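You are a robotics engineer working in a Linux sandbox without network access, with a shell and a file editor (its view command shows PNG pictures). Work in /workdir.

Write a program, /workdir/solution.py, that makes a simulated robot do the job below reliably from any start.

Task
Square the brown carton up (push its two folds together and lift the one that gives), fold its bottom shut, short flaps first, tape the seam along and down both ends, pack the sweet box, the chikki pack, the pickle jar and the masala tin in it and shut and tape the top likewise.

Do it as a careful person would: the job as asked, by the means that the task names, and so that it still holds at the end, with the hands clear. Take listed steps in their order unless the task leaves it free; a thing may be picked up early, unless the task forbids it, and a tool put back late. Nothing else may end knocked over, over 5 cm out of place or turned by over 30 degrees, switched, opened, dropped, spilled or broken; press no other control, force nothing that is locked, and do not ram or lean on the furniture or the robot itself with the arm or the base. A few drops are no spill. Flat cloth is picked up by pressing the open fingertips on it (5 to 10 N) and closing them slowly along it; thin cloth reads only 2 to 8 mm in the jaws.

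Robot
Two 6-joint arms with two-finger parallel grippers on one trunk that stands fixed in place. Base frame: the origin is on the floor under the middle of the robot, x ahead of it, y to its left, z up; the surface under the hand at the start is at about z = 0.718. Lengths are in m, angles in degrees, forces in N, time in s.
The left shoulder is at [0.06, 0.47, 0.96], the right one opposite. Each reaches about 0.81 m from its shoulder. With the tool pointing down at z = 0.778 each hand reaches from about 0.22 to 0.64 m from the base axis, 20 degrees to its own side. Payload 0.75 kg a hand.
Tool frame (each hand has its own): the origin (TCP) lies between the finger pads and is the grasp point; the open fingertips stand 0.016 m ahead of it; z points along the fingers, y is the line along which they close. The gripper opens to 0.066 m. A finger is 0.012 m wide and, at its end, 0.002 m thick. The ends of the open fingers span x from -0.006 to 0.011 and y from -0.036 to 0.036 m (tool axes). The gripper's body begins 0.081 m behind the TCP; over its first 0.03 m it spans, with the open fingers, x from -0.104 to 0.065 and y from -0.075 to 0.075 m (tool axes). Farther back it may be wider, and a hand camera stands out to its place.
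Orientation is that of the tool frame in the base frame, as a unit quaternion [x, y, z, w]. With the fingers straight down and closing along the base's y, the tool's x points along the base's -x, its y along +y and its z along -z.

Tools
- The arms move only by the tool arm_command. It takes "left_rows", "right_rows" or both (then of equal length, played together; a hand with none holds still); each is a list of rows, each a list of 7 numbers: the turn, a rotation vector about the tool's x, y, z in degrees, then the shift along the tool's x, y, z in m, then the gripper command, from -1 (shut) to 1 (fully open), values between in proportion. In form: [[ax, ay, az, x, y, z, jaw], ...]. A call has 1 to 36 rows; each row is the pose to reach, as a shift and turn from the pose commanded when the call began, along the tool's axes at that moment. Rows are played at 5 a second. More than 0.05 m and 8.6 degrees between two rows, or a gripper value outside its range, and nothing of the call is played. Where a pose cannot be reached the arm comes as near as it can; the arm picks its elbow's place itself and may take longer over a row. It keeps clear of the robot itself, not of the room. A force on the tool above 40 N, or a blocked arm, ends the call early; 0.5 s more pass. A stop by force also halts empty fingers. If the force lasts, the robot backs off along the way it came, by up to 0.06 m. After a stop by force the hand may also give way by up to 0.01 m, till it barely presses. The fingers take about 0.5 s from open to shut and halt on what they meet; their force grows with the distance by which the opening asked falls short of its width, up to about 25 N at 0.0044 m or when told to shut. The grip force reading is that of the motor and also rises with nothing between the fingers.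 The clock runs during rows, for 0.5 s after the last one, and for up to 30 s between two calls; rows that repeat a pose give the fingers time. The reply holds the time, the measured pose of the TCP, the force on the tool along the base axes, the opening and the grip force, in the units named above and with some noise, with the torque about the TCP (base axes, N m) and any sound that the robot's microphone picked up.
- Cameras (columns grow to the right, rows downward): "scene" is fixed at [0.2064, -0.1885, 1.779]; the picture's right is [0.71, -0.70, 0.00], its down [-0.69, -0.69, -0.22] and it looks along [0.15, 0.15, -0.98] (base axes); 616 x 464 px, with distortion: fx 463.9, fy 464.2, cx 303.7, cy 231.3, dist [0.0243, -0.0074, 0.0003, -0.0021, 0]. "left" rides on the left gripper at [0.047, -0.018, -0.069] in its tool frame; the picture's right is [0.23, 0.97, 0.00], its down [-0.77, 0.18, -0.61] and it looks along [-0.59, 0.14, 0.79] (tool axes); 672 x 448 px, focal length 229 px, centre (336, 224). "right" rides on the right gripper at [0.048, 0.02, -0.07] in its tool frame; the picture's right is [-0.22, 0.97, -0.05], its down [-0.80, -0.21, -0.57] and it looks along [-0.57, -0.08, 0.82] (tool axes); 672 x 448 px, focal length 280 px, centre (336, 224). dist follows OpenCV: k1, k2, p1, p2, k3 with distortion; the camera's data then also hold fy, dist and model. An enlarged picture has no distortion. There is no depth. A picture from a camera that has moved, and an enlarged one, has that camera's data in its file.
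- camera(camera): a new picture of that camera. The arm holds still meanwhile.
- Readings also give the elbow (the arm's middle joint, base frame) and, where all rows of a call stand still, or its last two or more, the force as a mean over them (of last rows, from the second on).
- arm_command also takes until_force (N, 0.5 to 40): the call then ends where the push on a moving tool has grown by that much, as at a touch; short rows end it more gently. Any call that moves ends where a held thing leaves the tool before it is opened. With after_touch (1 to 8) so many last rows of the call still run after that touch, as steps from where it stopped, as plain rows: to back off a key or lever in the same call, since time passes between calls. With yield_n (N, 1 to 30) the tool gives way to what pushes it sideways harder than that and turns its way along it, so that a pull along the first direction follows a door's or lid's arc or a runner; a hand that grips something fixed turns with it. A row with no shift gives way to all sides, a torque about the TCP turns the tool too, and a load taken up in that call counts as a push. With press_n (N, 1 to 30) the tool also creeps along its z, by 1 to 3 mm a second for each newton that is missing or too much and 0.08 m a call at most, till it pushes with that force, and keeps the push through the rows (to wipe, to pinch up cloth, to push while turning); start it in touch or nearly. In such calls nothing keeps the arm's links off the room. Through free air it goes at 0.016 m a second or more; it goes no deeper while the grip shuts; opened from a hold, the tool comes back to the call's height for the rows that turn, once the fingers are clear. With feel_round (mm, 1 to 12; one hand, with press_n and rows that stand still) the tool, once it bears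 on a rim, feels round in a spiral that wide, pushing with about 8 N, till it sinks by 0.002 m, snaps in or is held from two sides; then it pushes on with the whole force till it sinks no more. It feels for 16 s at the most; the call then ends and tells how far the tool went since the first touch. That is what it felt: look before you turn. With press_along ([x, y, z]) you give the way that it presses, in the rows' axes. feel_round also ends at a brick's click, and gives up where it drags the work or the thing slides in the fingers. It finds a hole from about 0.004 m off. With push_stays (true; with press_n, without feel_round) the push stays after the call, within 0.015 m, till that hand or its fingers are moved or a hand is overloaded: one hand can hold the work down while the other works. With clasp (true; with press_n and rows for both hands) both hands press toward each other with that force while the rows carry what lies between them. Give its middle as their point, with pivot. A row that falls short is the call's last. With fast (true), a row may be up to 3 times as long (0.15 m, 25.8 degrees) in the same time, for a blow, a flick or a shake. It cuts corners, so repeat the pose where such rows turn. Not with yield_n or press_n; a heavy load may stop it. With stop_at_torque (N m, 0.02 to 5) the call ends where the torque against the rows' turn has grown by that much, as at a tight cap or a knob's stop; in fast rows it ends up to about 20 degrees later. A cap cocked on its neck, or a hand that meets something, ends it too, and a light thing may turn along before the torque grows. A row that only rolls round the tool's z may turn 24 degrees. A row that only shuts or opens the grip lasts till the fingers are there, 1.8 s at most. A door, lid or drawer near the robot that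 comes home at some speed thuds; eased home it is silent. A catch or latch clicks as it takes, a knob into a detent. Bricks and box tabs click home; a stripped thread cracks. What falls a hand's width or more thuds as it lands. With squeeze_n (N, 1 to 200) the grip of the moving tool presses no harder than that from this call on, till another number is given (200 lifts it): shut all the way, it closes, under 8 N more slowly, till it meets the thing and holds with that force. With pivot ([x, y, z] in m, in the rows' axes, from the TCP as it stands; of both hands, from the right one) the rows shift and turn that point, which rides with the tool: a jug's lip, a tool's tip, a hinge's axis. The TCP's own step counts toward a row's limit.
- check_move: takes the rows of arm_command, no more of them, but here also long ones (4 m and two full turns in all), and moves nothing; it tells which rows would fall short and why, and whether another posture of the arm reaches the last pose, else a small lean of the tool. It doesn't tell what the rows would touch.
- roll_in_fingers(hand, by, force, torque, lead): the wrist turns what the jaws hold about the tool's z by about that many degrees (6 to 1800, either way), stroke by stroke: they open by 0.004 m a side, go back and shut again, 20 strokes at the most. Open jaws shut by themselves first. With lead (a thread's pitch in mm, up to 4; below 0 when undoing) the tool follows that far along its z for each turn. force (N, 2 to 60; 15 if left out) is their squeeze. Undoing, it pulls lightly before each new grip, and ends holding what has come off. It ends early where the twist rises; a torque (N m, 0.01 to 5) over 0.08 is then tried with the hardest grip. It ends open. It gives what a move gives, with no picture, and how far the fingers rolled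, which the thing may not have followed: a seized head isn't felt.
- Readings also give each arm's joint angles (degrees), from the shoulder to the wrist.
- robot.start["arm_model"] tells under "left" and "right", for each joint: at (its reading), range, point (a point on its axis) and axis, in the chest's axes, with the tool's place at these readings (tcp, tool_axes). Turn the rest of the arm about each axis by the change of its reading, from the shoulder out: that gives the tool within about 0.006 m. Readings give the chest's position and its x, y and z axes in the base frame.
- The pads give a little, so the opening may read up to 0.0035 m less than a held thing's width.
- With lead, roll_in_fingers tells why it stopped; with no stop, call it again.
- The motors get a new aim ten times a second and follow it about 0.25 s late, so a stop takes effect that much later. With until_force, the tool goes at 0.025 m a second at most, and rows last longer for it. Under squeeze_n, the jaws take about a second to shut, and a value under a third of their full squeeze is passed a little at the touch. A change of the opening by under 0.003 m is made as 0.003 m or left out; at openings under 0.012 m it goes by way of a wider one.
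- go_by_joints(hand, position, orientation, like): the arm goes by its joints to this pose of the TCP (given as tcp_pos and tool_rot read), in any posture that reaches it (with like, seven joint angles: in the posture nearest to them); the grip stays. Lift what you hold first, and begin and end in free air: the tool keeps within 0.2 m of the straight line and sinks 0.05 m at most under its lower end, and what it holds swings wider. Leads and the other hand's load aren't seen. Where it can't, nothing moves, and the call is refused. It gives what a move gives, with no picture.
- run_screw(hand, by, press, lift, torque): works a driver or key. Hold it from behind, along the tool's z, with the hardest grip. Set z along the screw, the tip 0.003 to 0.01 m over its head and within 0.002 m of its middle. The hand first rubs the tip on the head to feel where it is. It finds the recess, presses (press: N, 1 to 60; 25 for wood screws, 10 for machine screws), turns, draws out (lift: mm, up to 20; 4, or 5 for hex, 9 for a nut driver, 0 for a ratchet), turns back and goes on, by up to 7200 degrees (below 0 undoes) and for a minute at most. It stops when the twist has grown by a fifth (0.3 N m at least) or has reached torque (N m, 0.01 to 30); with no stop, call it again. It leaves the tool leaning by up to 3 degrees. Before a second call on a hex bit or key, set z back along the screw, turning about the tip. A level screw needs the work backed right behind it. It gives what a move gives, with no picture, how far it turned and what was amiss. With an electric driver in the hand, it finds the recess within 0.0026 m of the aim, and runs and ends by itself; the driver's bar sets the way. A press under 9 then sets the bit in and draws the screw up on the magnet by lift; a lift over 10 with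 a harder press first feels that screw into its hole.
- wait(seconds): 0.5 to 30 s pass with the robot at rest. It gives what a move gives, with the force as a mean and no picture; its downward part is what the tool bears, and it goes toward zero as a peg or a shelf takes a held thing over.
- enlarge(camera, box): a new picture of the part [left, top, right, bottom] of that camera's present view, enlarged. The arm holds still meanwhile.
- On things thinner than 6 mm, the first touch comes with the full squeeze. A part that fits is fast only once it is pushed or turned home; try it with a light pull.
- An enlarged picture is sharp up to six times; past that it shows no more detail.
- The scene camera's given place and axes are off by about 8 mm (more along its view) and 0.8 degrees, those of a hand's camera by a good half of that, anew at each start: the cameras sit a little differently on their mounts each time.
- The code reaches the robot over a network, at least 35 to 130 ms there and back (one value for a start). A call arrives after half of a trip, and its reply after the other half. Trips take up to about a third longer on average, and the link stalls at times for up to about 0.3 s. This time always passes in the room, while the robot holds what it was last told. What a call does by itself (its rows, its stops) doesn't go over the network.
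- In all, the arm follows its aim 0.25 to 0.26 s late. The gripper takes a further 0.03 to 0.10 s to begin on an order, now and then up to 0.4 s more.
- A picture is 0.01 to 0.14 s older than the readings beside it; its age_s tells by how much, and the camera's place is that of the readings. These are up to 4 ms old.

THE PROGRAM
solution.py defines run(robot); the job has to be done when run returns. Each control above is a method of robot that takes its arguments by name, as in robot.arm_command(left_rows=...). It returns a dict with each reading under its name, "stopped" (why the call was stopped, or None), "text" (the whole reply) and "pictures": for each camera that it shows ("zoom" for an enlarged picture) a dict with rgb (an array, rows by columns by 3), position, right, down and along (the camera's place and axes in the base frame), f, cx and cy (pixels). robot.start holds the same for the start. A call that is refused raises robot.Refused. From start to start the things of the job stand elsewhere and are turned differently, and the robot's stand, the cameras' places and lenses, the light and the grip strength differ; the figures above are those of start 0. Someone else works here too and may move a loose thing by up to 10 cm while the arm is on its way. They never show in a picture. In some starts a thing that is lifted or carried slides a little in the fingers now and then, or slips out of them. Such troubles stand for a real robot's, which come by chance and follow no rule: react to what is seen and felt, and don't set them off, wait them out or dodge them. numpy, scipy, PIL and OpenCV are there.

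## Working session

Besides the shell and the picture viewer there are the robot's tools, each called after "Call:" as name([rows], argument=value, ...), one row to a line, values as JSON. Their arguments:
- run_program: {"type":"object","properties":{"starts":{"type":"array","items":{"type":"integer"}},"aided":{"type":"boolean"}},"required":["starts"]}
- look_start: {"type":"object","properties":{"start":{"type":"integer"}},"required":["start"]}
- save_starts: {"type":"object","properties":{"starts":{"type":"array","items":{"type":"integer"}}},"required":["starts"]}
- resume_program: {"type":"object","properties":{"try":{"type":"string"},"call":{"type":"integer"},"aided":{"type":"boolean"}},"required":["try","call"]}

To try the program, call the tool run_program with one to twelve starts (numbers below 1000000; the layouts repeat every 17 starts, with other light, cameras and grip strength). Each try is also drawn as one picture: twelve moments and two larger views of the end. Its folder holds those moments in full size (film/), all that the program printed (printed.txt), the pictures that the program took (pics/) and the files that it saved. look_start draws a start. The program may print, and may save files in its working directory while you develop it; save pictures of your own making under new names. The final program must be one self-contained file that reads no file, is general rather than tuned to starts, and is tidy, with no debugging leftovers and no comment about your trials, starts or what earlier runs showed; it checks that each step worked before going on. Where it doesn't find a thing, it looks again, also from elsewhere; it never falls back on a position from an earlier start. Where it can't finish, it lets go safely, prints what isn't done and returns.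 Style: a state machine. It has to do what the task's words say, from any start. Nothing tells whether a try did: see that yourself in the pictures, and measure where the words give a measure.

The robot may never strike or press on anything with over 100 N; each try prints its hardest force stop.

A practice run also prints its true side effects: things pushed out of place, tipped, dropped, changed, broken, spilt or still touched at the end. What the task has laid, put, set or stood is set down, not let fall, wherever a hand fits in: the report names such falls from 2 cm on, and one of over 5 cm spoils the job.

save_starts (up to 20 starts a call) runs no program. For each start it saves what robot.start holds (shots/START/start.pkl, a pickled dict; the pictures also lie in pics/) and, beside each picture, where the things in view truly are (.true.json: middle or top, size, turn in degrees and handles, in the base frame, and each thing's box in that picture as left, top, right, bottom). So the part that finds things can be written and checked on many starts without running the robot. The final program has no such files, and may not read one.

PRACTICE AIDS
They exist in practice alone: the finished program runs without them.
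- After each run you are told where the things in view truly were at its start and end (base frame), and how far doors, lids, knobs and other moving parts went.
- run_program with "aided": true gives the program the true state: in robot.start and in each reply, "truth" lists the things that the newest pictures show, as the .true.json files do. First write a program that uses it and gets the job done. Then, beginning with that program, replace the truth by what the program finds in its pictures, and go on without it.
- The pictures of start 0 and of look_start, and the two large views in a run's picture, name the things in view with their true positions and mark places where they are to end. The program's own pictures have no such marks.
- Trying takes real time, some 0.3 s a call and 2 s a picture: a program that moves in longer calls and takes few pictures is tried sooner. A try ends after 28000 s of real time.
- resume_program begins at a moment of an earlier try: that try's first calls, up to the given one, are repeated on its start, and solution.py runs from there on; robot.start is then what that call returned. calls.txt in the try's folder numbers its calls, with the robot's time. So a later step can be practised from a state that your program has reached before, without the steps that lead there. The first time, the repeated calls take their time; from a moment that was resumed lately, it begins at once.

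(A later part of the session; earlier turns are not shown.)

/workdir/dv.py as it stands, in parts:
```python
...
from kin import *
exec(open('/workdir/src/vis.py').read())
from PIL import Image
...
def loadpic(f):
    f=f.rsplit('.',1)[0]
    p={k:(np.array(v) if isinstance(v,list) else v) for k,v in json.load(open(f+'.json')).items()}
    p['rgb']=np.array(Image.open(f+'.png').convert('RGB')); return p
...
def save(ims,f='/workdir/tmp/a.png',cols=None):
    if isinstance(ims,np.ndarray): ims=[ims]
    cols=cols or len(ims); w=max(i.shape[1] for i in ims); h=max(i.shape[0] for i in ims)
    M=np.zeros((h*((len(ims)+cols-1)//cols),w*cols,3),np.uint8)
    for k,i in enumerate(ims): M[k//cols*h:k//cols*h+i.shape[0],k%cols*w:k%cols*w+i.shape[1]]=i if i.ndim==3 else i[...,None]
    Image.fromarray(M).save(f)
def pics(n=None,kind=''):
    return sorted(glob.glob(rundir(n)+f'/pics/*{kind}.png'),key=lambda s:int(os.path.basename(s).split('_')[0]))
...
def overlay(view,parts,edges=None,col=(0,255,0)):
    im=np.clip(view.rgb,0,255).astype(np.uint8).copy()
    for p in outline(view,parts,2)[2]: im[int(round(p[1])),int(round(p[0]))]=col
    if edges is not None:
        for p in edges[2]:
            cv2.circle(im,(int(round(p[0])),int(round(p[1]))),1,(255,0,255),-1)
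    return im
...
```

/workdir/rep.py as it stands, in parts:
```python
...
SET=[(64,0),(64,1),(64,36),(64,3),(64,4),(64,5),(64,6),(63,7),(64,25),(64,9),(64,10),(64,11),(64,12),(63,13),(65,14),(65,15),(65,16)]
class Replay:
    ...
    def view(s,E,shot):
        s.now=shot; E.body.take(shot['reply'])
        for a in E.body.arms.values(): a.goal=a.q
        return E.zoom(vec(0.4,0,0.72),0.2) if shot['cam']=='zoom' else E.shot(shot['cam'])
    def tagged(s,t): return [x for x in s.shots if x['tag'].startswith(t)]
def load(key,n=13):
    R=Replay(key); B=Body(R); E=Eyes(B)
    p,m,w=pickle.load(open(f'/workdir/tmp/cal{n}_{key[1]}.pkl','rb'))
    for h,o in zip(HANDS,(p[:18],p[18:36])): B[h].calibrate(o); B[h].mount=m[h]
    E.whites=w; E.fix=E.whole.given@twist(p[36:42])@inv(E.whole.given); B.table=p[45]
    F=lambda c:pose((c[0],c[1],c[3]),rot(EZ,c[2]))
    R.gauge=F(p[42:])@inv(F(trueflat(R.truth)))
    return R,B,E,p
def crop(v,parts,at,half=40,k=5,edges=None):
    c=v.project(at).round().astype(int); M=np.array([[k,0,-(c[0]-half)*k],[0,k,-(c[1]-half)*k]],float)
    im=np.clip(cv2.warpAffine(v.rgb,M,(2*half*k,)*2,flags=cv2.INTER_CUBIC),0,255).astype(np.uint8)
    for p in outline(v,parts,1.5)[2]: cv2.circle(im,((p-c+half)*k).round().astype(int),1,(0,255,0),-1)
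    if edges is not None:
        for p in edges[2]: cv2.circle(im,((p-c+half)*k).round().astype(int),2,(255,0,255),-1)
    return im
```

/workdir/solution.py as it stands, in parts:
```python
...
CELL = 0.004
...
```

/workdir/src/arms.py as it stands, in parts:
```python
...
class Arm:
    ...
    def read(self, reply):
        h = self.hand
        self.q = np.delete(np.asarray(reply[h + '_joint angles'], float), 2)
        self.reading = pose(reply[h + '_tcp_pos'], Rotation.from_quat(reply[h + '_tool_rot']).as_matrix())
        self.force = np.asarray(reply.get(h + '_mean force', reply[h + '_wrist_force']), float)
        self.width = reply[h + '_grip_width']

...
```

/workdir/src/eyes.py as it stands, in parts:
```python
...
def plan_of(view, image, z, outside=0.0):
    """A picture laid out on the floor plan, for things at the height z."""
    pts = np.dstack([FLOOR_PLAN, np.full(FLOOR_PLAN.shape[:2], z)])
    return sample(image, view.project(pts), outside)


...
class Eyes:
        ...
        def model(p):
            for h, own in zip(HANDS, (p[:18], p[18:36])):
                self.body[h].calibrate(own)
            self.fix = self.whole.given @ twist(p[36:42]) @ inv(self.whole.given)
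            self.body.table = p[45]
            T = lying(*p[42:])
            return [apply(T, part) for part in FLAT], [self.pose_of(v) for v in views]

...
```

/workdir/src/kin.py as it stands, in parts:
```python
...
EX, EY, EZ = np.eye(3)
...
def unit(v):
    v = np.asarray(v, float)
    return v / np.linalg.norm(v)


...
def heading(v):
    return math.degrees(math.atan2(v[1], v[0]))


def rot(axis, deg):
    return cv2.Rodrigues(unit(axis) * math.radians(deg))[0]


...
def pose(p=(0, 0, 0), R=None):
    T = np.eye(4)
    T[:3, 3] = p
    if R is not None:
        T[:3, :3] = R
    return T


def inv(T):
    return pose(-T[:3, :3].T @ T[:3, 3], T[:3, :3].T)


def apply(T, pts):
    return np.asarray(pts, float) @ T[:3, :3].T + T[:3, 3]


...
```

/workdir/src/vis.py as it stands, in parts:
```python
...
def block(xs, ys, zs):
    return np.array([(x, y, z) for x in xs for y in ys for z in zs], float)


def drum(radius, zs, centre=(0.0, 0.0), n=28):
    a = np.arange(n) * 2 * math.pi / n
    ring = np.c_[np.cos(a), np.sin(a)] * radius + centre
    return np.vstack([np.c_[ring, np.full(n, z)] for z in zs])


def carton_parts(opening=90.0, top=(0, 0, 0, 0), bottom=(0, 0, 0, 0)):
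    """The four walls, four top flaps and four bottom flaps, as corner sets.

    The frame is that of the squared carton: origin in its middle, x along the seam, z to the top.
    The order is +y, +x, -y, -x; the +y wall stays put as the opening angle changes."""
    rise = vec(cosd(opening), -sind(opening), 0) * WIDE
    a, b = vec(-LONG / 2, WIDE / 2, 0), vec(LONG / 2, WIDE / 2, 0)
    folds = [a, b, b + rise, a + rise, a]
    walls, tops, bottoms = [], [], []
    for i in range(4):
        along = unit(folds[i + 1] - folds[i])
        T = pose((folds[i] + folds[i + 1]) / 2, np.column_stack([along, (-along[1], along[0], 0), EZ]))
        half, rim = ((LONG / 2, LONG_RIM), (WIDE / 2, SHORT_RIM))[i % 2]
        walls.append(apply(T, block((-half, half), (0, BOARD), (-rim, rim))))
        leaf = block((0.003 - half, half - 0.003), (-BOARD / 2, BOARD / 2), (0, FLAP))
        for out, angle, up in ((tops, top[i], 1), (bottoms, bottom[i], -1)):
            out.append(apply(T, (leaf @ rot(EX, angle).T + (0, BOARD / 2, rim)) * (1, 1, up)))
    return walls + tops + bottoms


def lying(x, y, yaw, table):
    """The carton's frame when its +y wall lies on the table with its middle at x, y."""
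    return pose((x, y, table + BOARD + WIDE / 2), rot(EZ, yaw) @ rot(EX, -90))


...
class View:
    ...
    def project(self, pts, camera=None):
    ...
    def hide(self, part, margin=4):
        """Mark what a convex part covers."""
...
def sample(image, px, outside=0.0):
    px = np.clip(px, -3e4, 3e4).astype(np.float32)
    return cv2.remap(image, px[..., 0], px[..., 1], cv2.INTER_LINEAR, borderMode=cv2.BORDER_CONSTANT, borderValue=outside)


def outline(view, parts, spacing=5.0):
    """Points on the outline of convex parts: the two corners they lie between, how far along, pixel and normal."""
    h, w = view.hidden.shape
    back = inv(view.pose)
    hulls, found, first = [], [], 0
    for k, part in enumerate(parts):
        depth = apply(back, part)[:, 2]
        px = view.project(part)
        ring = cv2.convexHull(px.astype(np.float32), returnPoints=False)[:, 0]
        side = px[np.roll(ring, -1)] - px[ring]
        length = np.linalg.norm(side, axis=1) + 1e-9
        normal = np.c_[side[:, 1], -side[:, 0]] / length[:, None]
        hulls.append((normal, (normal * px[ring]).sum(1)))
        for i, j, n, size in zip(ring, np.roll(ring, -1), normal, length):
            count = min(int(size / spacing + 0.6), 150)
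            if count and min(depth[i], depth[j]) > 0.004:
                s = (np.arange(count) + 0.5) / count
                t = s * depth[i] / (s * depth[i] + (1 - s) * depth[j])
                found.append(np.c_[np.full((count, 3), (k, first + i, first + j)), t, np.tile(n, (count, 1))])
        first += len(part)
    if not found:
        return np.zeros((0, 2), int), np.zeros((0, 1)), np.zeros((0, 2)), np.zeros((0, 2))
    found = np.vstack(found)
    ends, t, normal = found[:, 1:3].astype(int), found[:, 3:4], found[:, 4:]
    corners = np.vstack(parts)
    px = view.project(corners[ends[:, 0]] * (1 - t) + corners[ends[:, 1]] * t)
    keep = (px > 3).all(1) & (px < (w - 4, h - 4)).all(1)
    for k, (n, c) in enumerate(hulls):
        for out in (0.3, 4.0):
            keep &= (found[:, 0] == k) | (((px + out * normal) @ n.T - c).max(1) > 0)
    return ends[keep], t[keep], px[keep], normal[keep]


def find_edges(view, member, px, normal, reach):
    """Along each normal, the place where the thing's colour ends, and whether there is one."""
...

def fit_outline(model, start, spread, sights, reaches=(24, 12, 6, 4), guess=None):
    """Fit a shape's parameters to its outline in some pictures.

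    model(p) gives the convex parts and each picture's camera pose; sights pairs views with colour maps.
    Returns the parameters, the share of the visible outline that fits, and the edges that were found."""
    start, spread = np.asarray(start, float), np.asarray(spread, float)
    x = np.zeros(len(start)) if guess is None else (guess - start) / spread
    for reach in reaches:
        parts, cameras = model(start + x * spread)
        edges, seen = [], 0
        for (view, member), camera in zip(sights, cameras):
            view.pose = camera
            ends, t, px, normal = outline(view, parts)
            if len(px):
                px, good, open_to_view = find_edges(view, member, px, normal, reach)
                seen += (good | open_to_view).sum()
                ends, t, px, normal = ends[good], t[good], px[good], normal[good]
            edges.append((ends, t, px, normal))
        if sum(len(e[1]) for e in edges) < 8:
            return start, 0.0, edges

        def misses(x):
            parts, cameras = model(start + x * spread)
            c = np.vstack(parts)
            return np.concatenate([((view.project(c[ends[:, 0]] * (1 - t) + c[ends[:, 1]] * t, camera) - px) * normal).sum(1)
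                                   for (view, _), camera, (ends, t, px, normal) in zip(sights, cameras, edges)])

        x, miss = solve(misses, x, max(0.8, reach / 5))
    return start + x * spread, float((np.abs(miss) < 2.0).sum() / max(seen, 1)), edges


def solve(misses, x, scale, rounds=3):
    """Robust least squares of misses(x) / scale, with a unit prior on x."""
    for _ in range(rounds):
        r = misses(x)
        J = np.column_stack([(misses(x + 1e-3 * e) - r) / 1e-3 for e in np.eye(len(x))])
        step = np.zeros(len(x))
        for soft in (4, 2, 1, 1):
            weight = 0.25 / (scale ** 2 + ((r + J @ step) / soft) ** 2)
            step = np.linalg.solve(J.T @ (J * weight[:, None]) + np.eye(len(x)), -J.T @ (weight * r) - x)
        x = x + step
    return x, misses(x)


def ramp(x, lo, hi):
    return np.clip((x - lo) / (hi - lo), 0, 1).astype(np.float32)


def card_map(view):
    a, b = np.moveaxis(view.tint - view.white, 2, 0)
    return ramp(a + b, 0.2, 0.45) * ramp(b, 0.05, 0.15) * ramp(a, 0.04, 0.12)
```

```bash
cd /workdir && export OMP_NUM_THREADS=1 OPENBLAS_NUM_THREADS=1; sed -i 's/walls.append(apply(T, block((-half, half), (0, BOARD), (-rim, rim))))/walls.append(apply(T, block((-half - 0.0005, half + 0.0005), (0, BOARD), (-rim, rim))))/' src/vis.py
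cat > tmp/t2.py <<'EOF'
import sys; sys.path.insert(0,'/workdir')
from rep import *
im=np.full((1000,1100,3),255,np.uint8); rng=np.random.default_rng(0)
P=lambda a,b:(int(400+a*250),int(650-b*250))
for k in np.arange(-2,3,0.25):
    c=(150,)*3 if k%1==0 else (225,)*3; cv2.line(im,P(k,-3),P(k,3),c); cv2.line(im,P(-3,k),P(3,k),c)
pts=[]; crops=[]
for key in SET:
    R,B,E,p=load(key); T=lying(*p[42:]); tr=R.truth
    print(key[1],*[np.array(tr[n]['size']) for n in ('sweet box','chikki pack','pickle jar','masala tin','red tape gun','leaflet')])
    def F(n): t=tr[n]; return R.gauge@pose((*t['centre'][:2],t['foot_top_z'][0]),rot(EZ,t['yaw']))
    def bx(n): s=tr[n]['size']; return apply(F(n),block((-s[0]/2,s[0]/2),(-s[1]/2,s[1]/2),(0,s[2])))
    def dr(n): s=tr[n]['size']; return apply(F(n),drum(s[0]/2,(0,s[2])))
    G=F('red tape gun')@pose((0.0365,0.0087,0))
    S=[(bx('sweet box'),(255,0,200)),(bx('chikki pack'),(0,0,255)),(dr('pickle jar'),(200,200,0)),(dr('masala tin'),(0,170,0)),(apply(G,drum(0.054,(0.005,0.05))),(255,130,0)),(apply(G,block((-0.185,-0.07),(-0.033,-0.015),(0.012,0.046))),(255,0,0)),(apply(T,np.vstack(FLAT)),(120,70,20)),(apply(F('sweet box'),block((-0.03,0.03),(0.04,0.06),(0,))),(100,100,100))]
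    for s in R.shots[1:3]+R.tagged('good')+R.tagged('gun')+R.tagged('cal')[::4]:
        v=R.view(E,s); hid=v.hidden.copy(); M=[]
        for part,col in S: v.hidden=np.zeros_like(hid); v.hide(part,1); M.append(v.hidden)
        for m,(part,col) in zip(M,S):
            ok=(cv2.erode(m,np.ones((9,9)))>0)&(hid==0)&(sum(M)==1); t=v.tint[ok]-v.white
            if len(t)>100: pts+=[(x,col) for x in t[rng.integers(len(t),size=40)]]
for i in rng.permutation(len(pts)): cv2.circle(im,P(*pts[i][0]),1,pts[i][1],-1)
save(im)
EOF
python3 tmp/t2.py
```

```text
0 [0.123 0.053 0.036] [0.089 0.05  0.028] [0.058 0.058 0.061] [0.052 0.052 0.047] [0.307 0.125 0.058] [0.42  0.193 0.265]
1 [0.13  0.056 0.037] [0.09  0.05  0.027] [0.054 0.054 0.057] [0.049 0.049 0.043] [0.307 0.125 0.058] [0.42  0.193 0.265]
36 [0.113 0.049 0.034] [0.084 0.046 0.027] [0.055 0.055 0.058] [0.051 0.051 0.045] [0.307 0.125 0.058] [0.42  0.193 0.265]
3 [0.114 0.049 0.034] [0.084 0.047 0.026] [0.055 0.055 0.058] [0.054 0.054 0.046] [0.307 0.125 0.058] [0.42  0.193 0.265]
4 [0.124 0.054 0.036] [0.089 0.049 0.029] [0.052 0.052 0.055] [0.053 0.053 0.045] [0.307 0.125 0.058] [0.42  0.193 0.265]
5 [0.127 0.055 0.036] [0.085 0.047 0.029] [0.056 0.056 0.06 ] [0.05  0.05  0.044] [0.307 0.125 0.058] [0.42  0.193 0.265]
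6 [0.116 0.05  0.037] [0.087 0.048 0.03 ] [0.057 0.057 0.06 ] [0.056 0.056 0.048] [0.307 0.125 0.058] [0.42  0.193 0.265]
7 [0.112 0.049 0.034] [0.09 0.05 0.03] [0.054 0.054 0.057] [0.054 0.054 0.044] [0.307 0.125 0.058] [0.42  0.193 0.265]
25 [0.111 0.048 0.038] [0.093 0.052 0.027] [0.057 0.057 0.061] [0.055 0.055 0.044] [0.307 0.125 0.058] [0.42  0.193 0.265]
9 [0.119 0.052 0.038] [0.084 0.047 0.03 ] [0.05  0.05  0.053] [0.049 0.049 0.048] [0.307 0.125 0.058] [0.42  0.193 0.265]
10 [0.119 0.052 0.036] [0.096 0.053 0.03 ] [0.054 0.054 0.057] [0.052 0.052 0.044] [0.307 0.125 0.058] [0.42  0.193 0.265]
11 [0.121 0.052 0.038] [0.083 0.046 0.029] [0.057 0.057 0.06 ] [0.05  0.05  0.048] [0.307 0.125 0.058] [0.42  0.193 0.265]
12 [0.123 0.053 0.035] [0.084 0.047 0.028] [0.056 0.056 0.059] [0.049 0.049 0.05 ] [0.307 0.125 0.058] [0.42  0.193 0.265]
13 [0.113 0.049 0.037] [0.086 0.048 0.029] [0.051 0.051 0.054] [0.055 0.055 0.048] [0.307 0.125 0.058] [0.42  0.193 0.265]
14 [0.122 0.053 0.037] [0.088 0.049 0.026] [0.055 0.055 0.058] [0.048 0.048 0.046] [0.307 0.125 0.058] [0.42  0.193 0.265]
15 [0.117 0.051 0.037] [0.095 0.053 0.029] [0.058 0.058 0.061] [0.052 0.052 0.043] [0.307 0.125 0.058] [0.42  0.193 0.265]
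16 [0.123 0.053 0.034] [0.095 0.053 0.027] [0.056 0.056 0.059] [0.05  0.05  0.045] [0.307 0.125 0.058] [0.42  0.193 0.265]
```

View /workdir/tmp/a.png

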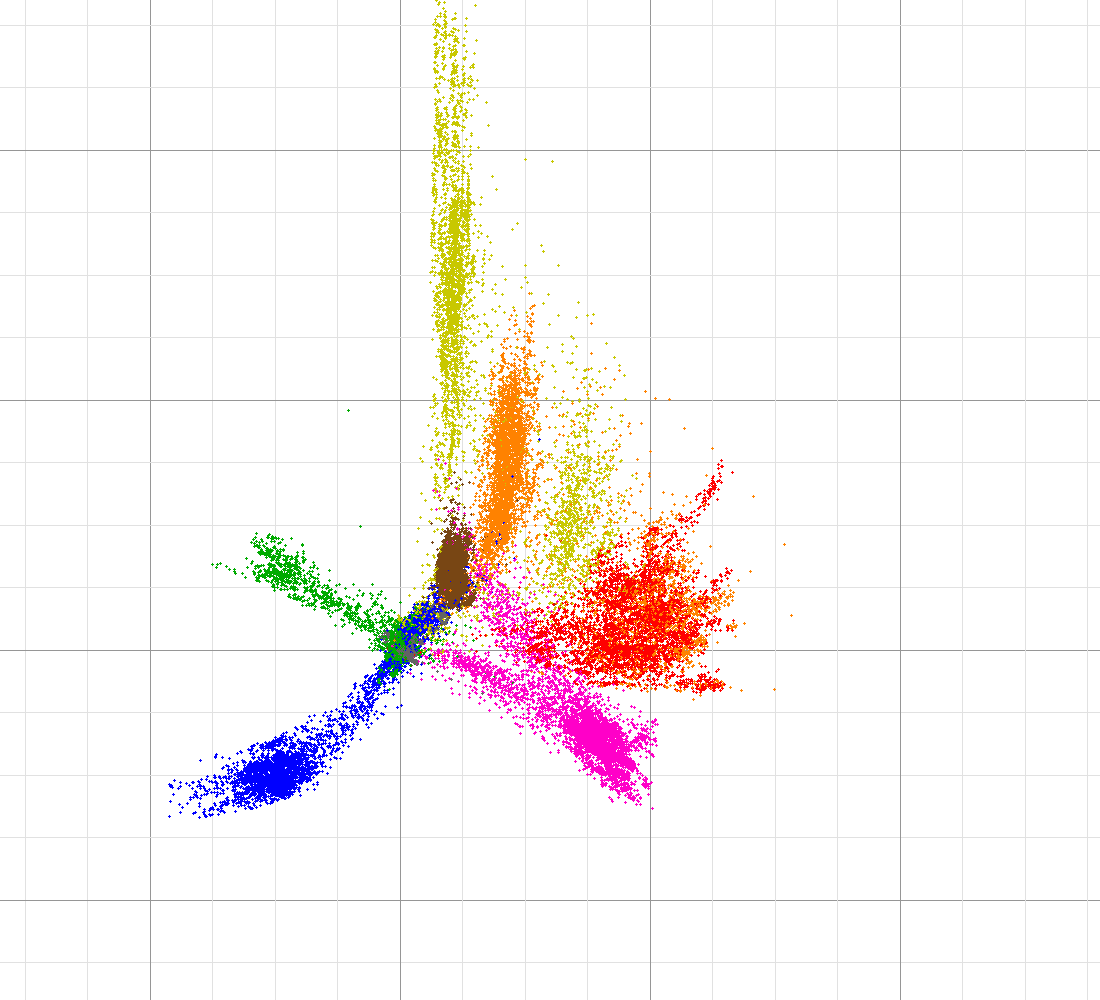

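```bash
cd /workdir && export OMP_NUM_THREADS=1 OPENBLAS_NUM_THREADS=1; cat >> rep.py <<'EOF'
def tframe(R,n,tr=None):
    t=(tr or R.truth)[n]; F=R.gauge@pose((*t['centre'][:2],t['foot_top_z'][0]),rot(EZ,t['yaw']))
    return F@pose((0.0365,0.0087,0)) if 'gun' in n else F
def visible(v,X,m=31): return sample(cv2.dilate(v.hidden,np.ones((m,m)),borderValue=1),v.project(X)[None,None],1)[0,0]==0 and apply(inv(v.pose),X)[2]>0
EOF
cat > tmp/t2.py <<'EOF'
import sys; sys.path.insert(0,'/workdir')
from rep import *
ims=[[],[],[],[]]
for key in SET:
    R,B,E,p=load(key); tr=R.truth
    n='masala tin'; s=tr[n]['size']; F=tframe(R,n); D=[apply(F,drum(s[0]/2,(0,s[2])))]; X=apply(F,(0,0,0.03))
    ims[0].append(crop(R.view(E,R.shots[1]),[D[0]+9],X,50,2)); ims[1].append(crop(R.view(E,R.tagged('good masala')[0]),D,X,100,1))
    for n,i in (('masala tin',2),('pickle jar',3)):
        s=tr[n]['size']; F=tframe(R,n); D=[apply(F,drum(s[0]/2,(0,s[2])))]; X=apply(F,(0,0,0.03))
        V=[v for v in (R.view(E,s) for s in R.tagged('good')) if visible(v,X,61) and unit(v.pose[:3,3]-X)[2]<0.8]
        if V: ims[i].append(crop(V[0],D,X,50,2))
save(ims[0]+ims[0][:1]+ims[1]+ims[1][:1]+ims[2][:9]+ims[3][:9],cols=9)
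EOF
python3 tmp/t2.py
```

```text
(no output)
```

View /workdir/tmp/a.png

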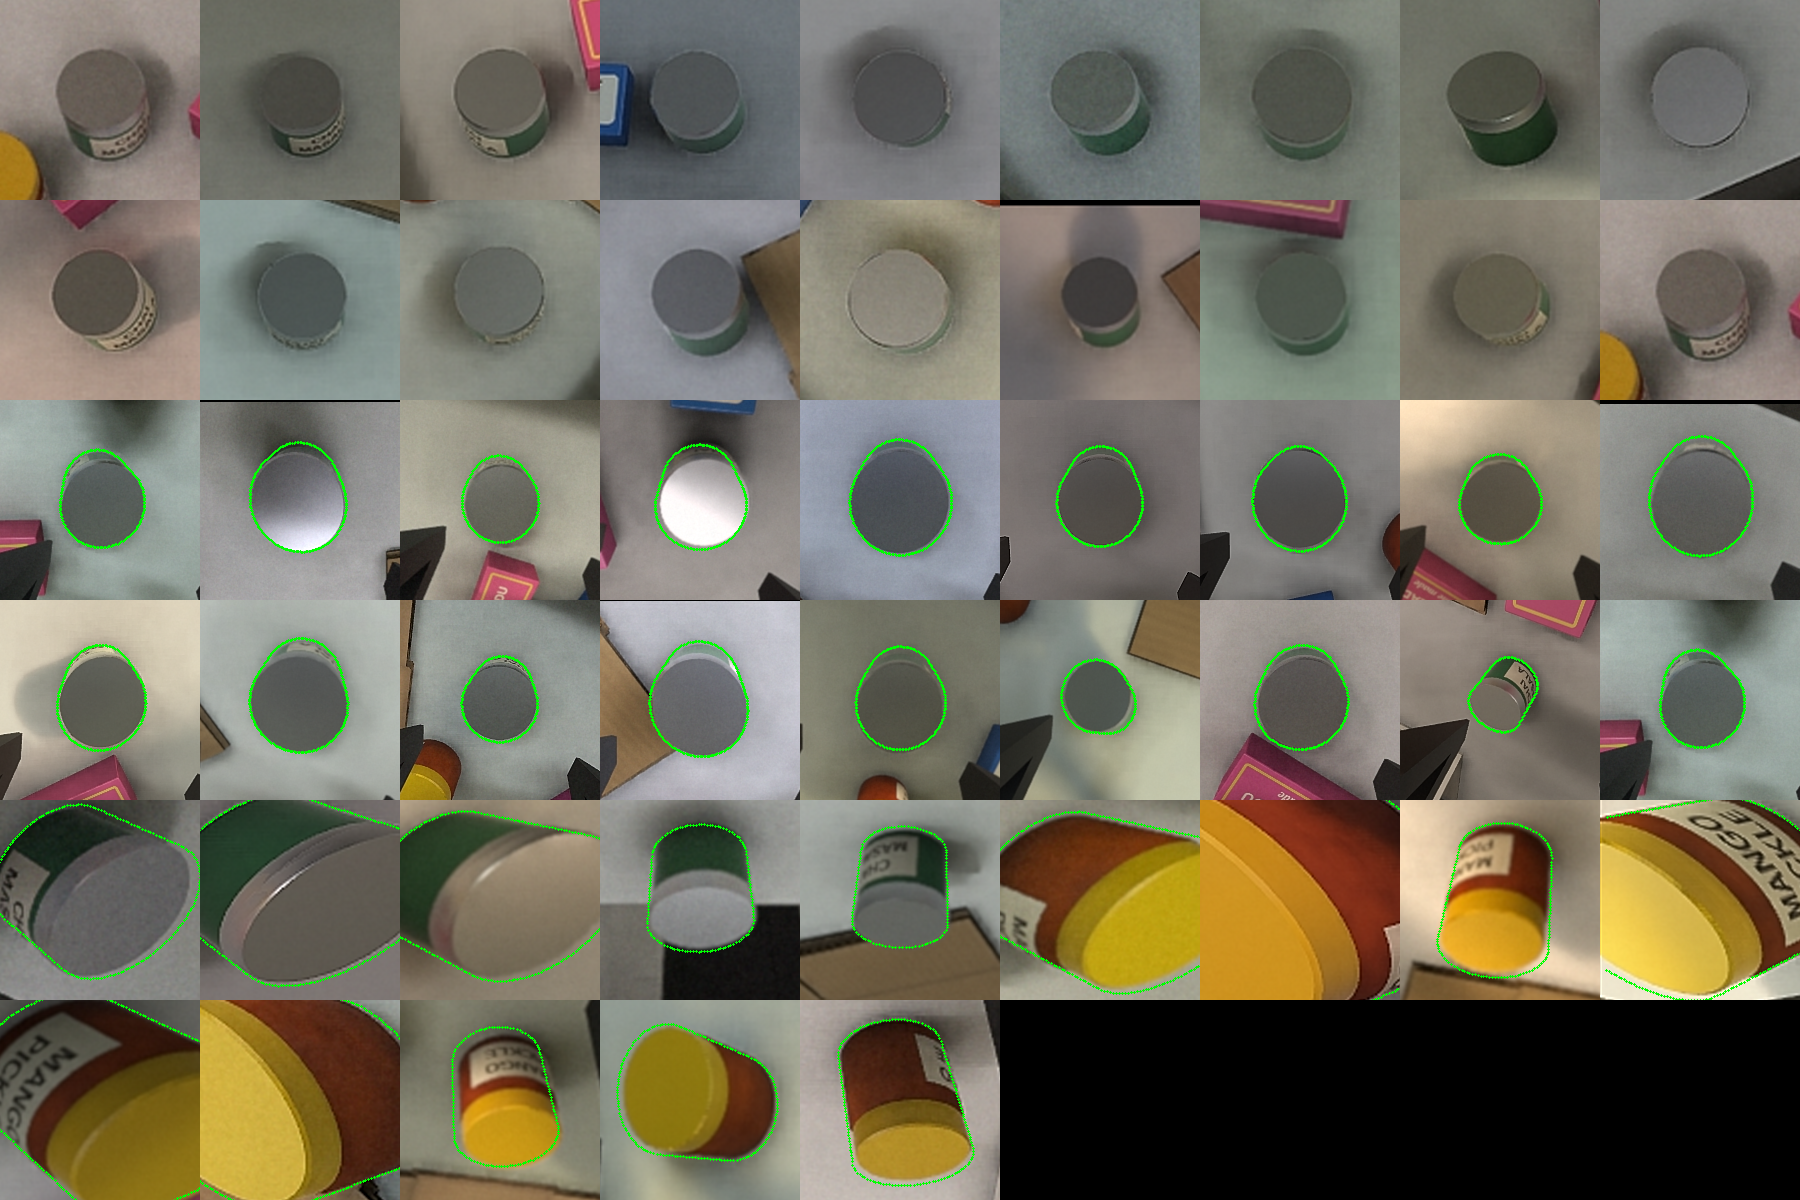

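```bash
cd /workdir && export OMP_NUM_THREADS=1 OPENBLAS_NUM_THREADS=1; cat > tmp/t2.py <<'EOF'
import sys; sys.path.insert(0,'/workdir')
from rep import *
C=[]
for key in SET:
    R,B,E,p=load(key); G=tframe(R,'red tape gun')
    for s in R.tagged('gun')+R.tagged('cal right'):
        v=R.view(E,s); e=apply(inv(G),v.pose[:3,3])
        if np.linalg.norm(e)<0.3 and all(visible(v,apply(G,x),41) for x in [(0,0,0.05),(0.1,-0.06,0.03),(-0.12,-0.024,0.04)]): C.append((heading(e),v,G))
C.sort(key=lambda c:c[0]); print(len(C)); ims=[]
for h,v,G in C[::len(C)//9+1][:9]:
    im=crop(v,[drum(1,(9,10))],apply(G,(0,-0.02,0.03)),150,2); ims.append(im[75:525])
ims+=[loadpic(f)['rgb'][:,36:636] for f in pics(60,'right')[-3:]]
save(ims,cols=3)
EOF
python3 tmp/t2.py
```

```text
15
```

View /workdir/tmp/a.png

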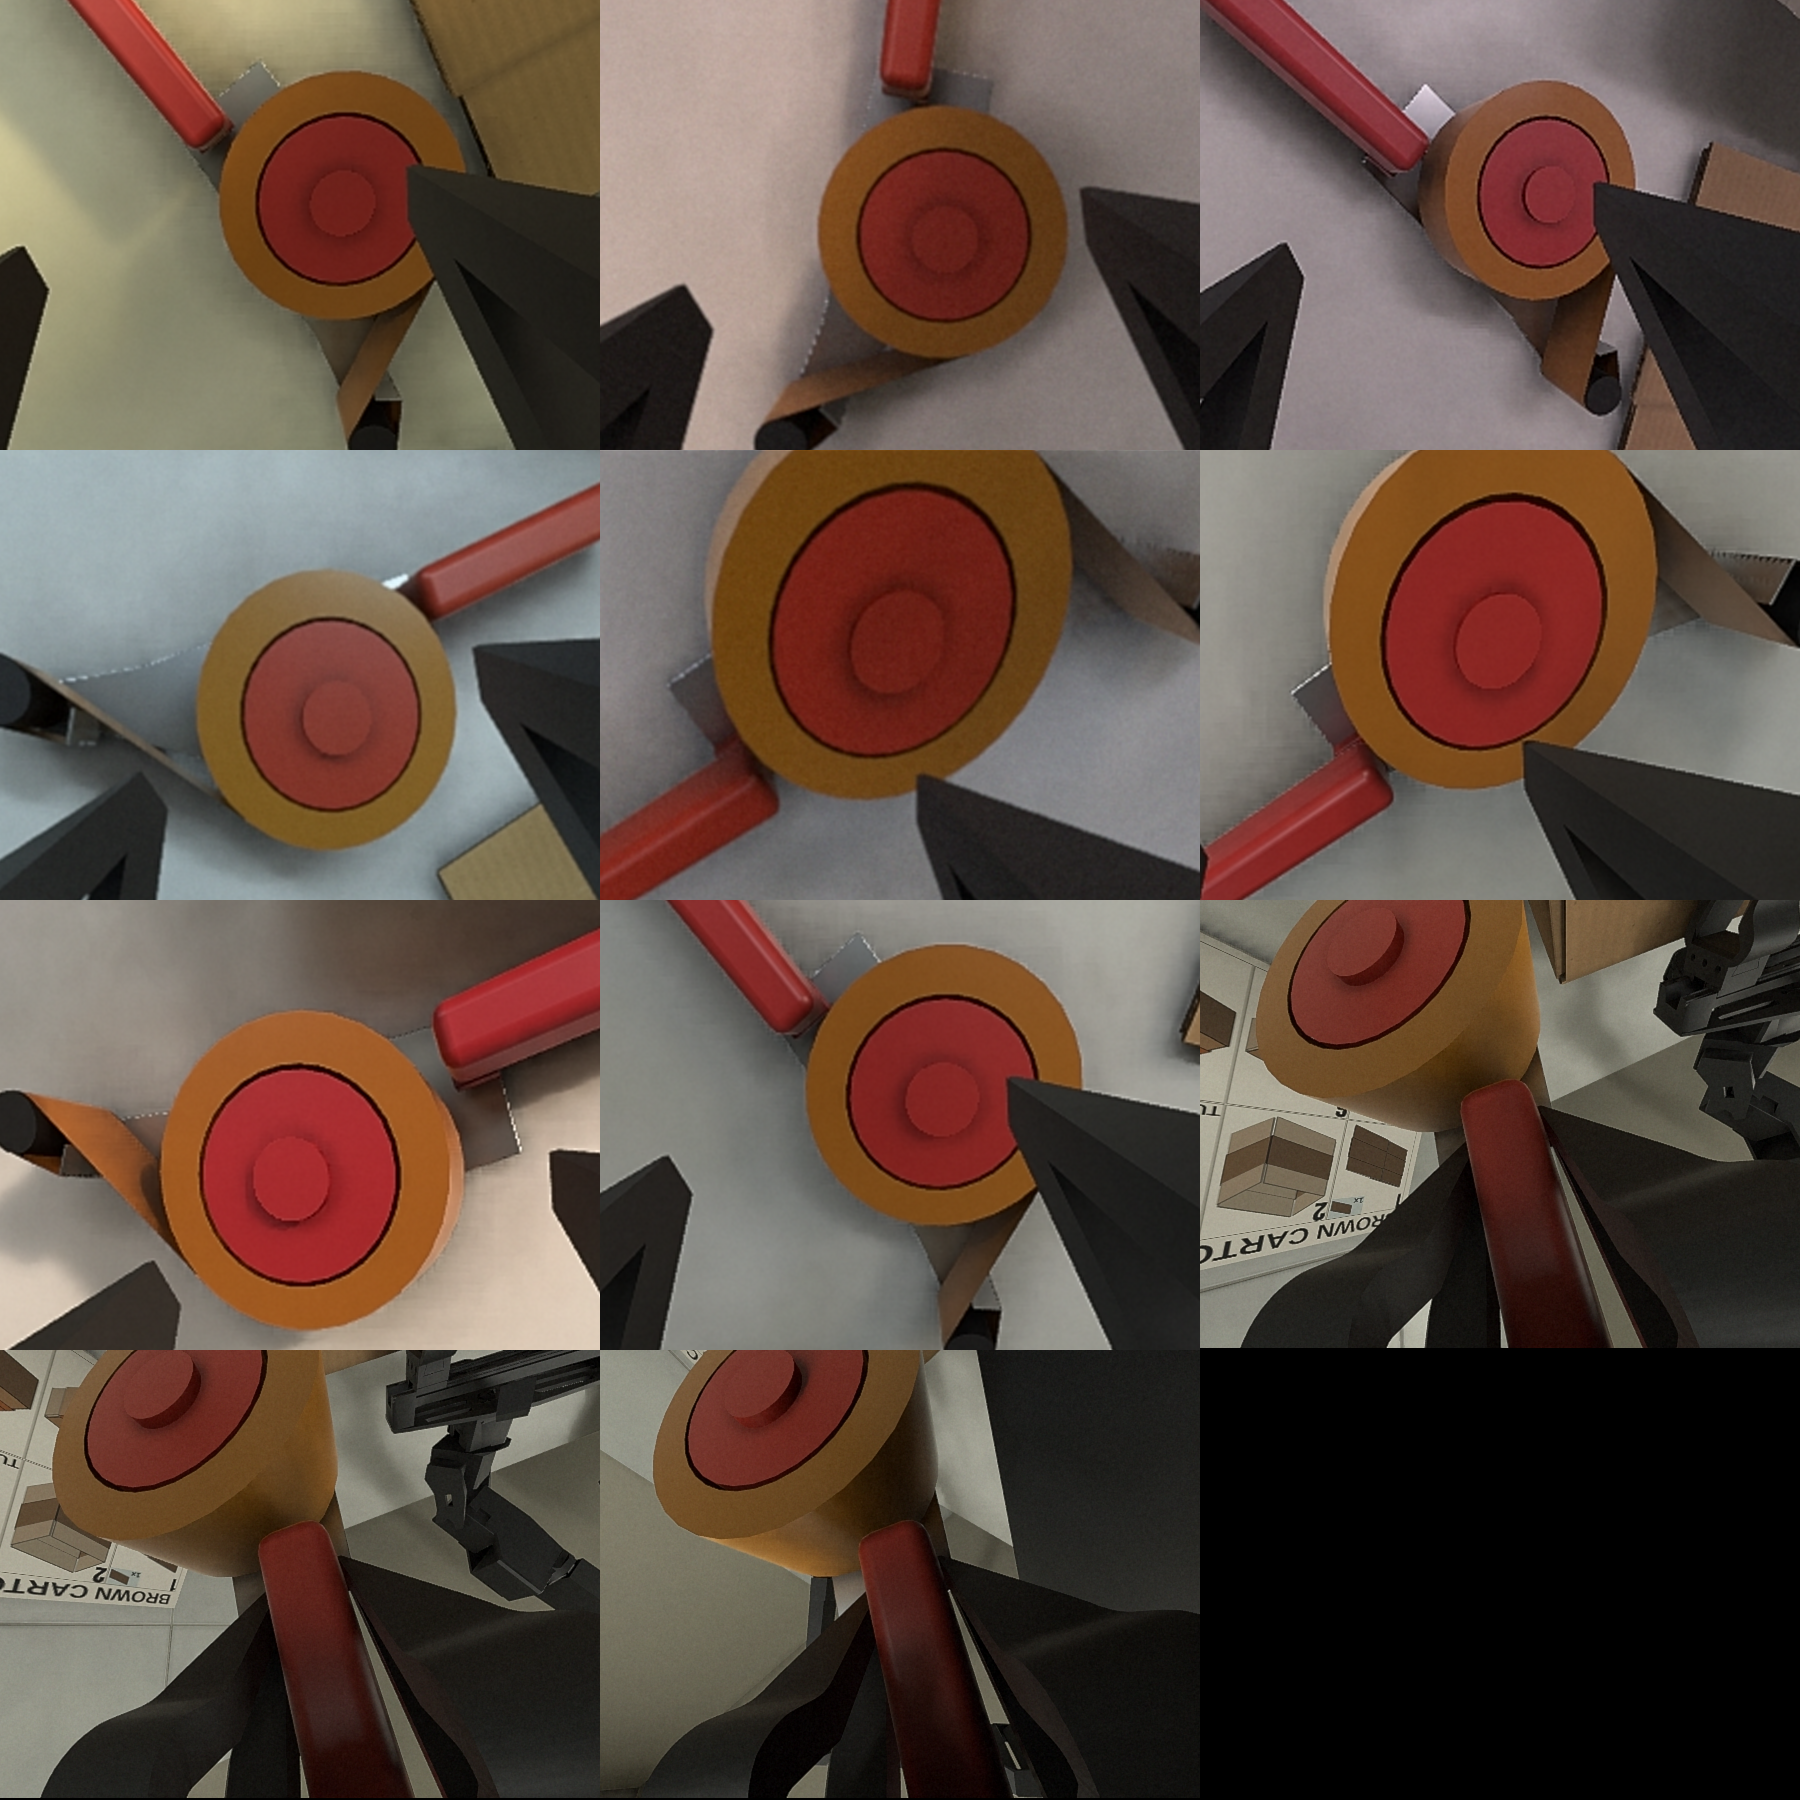

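```bash
cd /workdir && export OMP_NUM_THREADS=1 OPENBLAS_NUM_THREADS=1; python3 - <<'EOF'
s=open('/workdir/src/vis.py').read()
a=s.index("def fit_outline("); b=s.index("def solve(")
s=s[:a]+'''def fit_outline(model, start, spread, sights, reaches=(24, 12, 6, 4), guess=None):
    """Fit a shape's parameters to its outline in some pictures; returns them and the share of the outline that fits.

    sights pairs views with colour maps, and model(p) gives the convex parts and the camera's pose for each."""
    start, spread = np.asarray(start, float), np.asarray(spread, float)
    x = np.zeros(len(start)) if guess is None else (guess - start) / spread
    for reach in reaches:
        edges, seen = [], 0
        for (view, member), (parts, camera) in zip(sights, model(start + x * spread)):
            ends, t, px, normal = outline(view, parts, camera)
            if len(px):
                px, good, open_to_view = find_edges(view, member, px, normal, reach)
                seen += (good | open_to_view).sum()
                ends, t, px, normal = ends[good], t[good], px[good], normal[good]
            edges.append((view, ends, t, px, normal))
        if sum(len(e[1]) for e in edges) < 8:
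            return start, 0.0

        def misses(x):
            found = []
            for (view, ends, t, px, normal), (parts, camera) in zip(edges, model(start + x * spread)):
                c = np.vstack(parts)
                found.append(((view.project(c[ends[:, 0]] * (1 - t) + c[ends[:, 1]] * t, camera) - px) * normal).sum(1))
            return np.concatenate(found)

        x, miss = solve(misses, x, max(0.8, reach / 5))
    return start + x * spread, float((np.abs(miss) < 2.0).sum() / seen)


'''+s[b:]
s=s.replace("def outline(view, parts, spacing=5.0):","def outline(view, parts, camera, spacing=5.0):").replace("    back = inv(view.pose)\n","    back = inv(camera)\n").replace("px = view.project(part)\n","px = view.project(part, camera)\n").replace("corners[ends[:, 1]] * t)\n","corners[ends[:, 1]] * t, camera)\n")
a=s.index("def card_map(")
s=s[:a]+'''def tints(view):
    """How much redder than green, and greener than blue, each pixel is than the table."""
    return np.moveaxis(view.tint - view.white.astype(np.float32), 2, 0)


def filled(member):
    """A colour map with the print inside each patch filled in."""
    inside = np.zeros_like(member)
    patches = cv2.morphologyEx((member > 0.5).astype(np.uint8), cv2.MORPH_CLOSE, np.ones((5, 5)))
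    for contour in cv2.findContours(patches, cv2.RETR_EXTERNAL, cv2.CHAIN_APPROX_SIMPLE)[0]:
        cv2.fillPoly(inside, [cv2.convexHull(contour)], 1)
    return np.maximum(member, cv2.erode(inside, np.ones((3, 3))))


def card_map(view):
    a, b = tints(view)
    return ramp(a + b, 0.2, 0.45) * ramp(b, 0.05, 0.15) * ramp(a, 0.04, 0.12) * ramp(-a, -0.7, -0.55)


def tape_map(view):
    a, b = tints(view)
    return ramp(a, 0.27, 0.34) * ramp(b, 0.3, 0.45) * ramp(-a, -0.7, -0.55)


def red_map(view):
    a, b = tints(view)
    return ramp(a - b, 0.2, 0.45) * ramp(a, 0.3, 0.55) * ramp(b + 0.2 * a, -0.04, 0.02)


def pink_map(view):
    a, b = tints(view)
    return filled(ramp(a, 0.25, 0.5) * ramp(-b - 0.2 * a, -0.03, 0.03))


def blue_map(view):
    a, b = tints(view)
    return filled(ramp(-a - b, 0.3, 0.6) * ramp(-b, 0.1, 0.2))


def yellow_map(view):
    a, b = tints(view)
    return ramp(b - 2.5 * a, 0.05, 0.3) * ramp(b, 0.45, 0.7) * ramp(a, -0.1, 0.0)
'''
open('/workdir/src/vis.py','w').write(s)
for f in ('dv.py','rep.py'):
    s=open('/workdir/'+f).read().replace('outline(view,parts,2)','outline(view,parts,view.pose,2)').replace('outline(v,parts,1.5)','outline(v,parts,v.pose,1.5)'); open('/workdir/'+f,'w').write(s)
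EOF
ls -la tmp/dv.py
cat > tmp/t2.py <<'EOF'
import sys; sys.path.insert(0,'/workdir')
from rep import *
S=[];C=[];ims=[];J=[];JC=[]
for key in SET:
    R,B,E,p=load(key); G=tframe(R,'red tape gun')
    for s in R.tagged('gun')+R.tagged('cal right')[::2]:
        v=R.view(E,s); e=apply(inv(G),v.pose[:3,3])
        if np.linalg.norm(e)<0.3: S.append(v); C.append(inv(G)@v.pose)
    for s in R.tagged('good'):
        v=R.view(E,s); J.append((v,yellow_map(v))); JC.append((inv(tframe(R,'pickle jar'))@v.pose,R.truth['pickle jar']['size']))
    v=R.view(E,R.shots[0]); im=plan_of(v,v.rgb,B.table); im=np.clip(im*150/np.percentile(im,80),0,255).astype(np.uint8)
    L=tframe(R,'leaflet'); print(key[1],R.truth['leaflet']['yaw'],end='; ')
    for X in apply(L,block((-0.21,0.21),(-0.0965,0.0965),(0,))): cv2.circle(im,(int((X[1]+0.9)/CELL),int((X[0]-0.1)/CELL)),2,(0,255,0),-1)
    ims.append(im[::-1,::-1])
def rounded(xs,ys,zs,r):
    c=block(*[(a+r,b-r) for a,b in (xs,ys,zs)]); sg=np.sign(c-c.mean(0))
    return np.vstack([c+sg*unit(d)*r for d in block((0,1),(0,1),(0,1))[1:]])
def parts(p): return [drum(p[0],(p[1],p[1]-0.0002),p[2:4],36),rounded(p[4:6],p[6:8],p[8:10],p[10])]
def M(p): P=parts(p); return [(P,c) for c in C]
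print(fit_outline(M,[0.0365,0.052,0,0,-0.19,-0.061,-0.035,-0.013,0.012,0.046,0.005],[0.003]*11,[(v,red_map(v)) for v in S],(8,5,4)))
print(fit_outline(lambda p:[([drum(p[0],p[1:3],p[3:5],36)],c) for c in C],[0.054,0.004,0.052,0,0],[0.003]*5,[(v,tape_map(v)) for v in S],(8,5,4)))
print(fit_outline(lambda p:[([drum(p[0]*s[0]/2,p[1:3]*s[2])],c) for c,s in JC],[0.95,0.8,0.99],[0.05]*3,J,(8,5,4)))
save(ims,cols=5)
EOF
python3 tmp/t2.py
```

```text
lrwxrwxrwx 1 agent agent 8 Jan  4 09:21 tmp/dv.py -> ../dv.py
0 -105.0; 1 -85.0; 36 -88.0; 3 -100.0; 4 -91.0; 5 -87.0; 6 -100.0; 7 -93.0; 25 -104.0; 9 -102.0; 10 -93.0; 11 -94.0; 12 -99.0; 13 -92.0; 14 -92.0; 15 -87.0; 16 -83.0; (array([ 0.0373,  0.0532, -0.0004,  0.0011, -0.1895, -0.0601, -0.0367, -0.0159,  0.0116,  0.0437,  0.0031]), 0.8699609882964889)
(array([ 0.054 ,  0.0059,  0.0532, -0.0003,  0.001 ]), 0.7116639477977161)
(array([0.9639, 0.767 , 0.967 ]), 0.6525386313465784)
```

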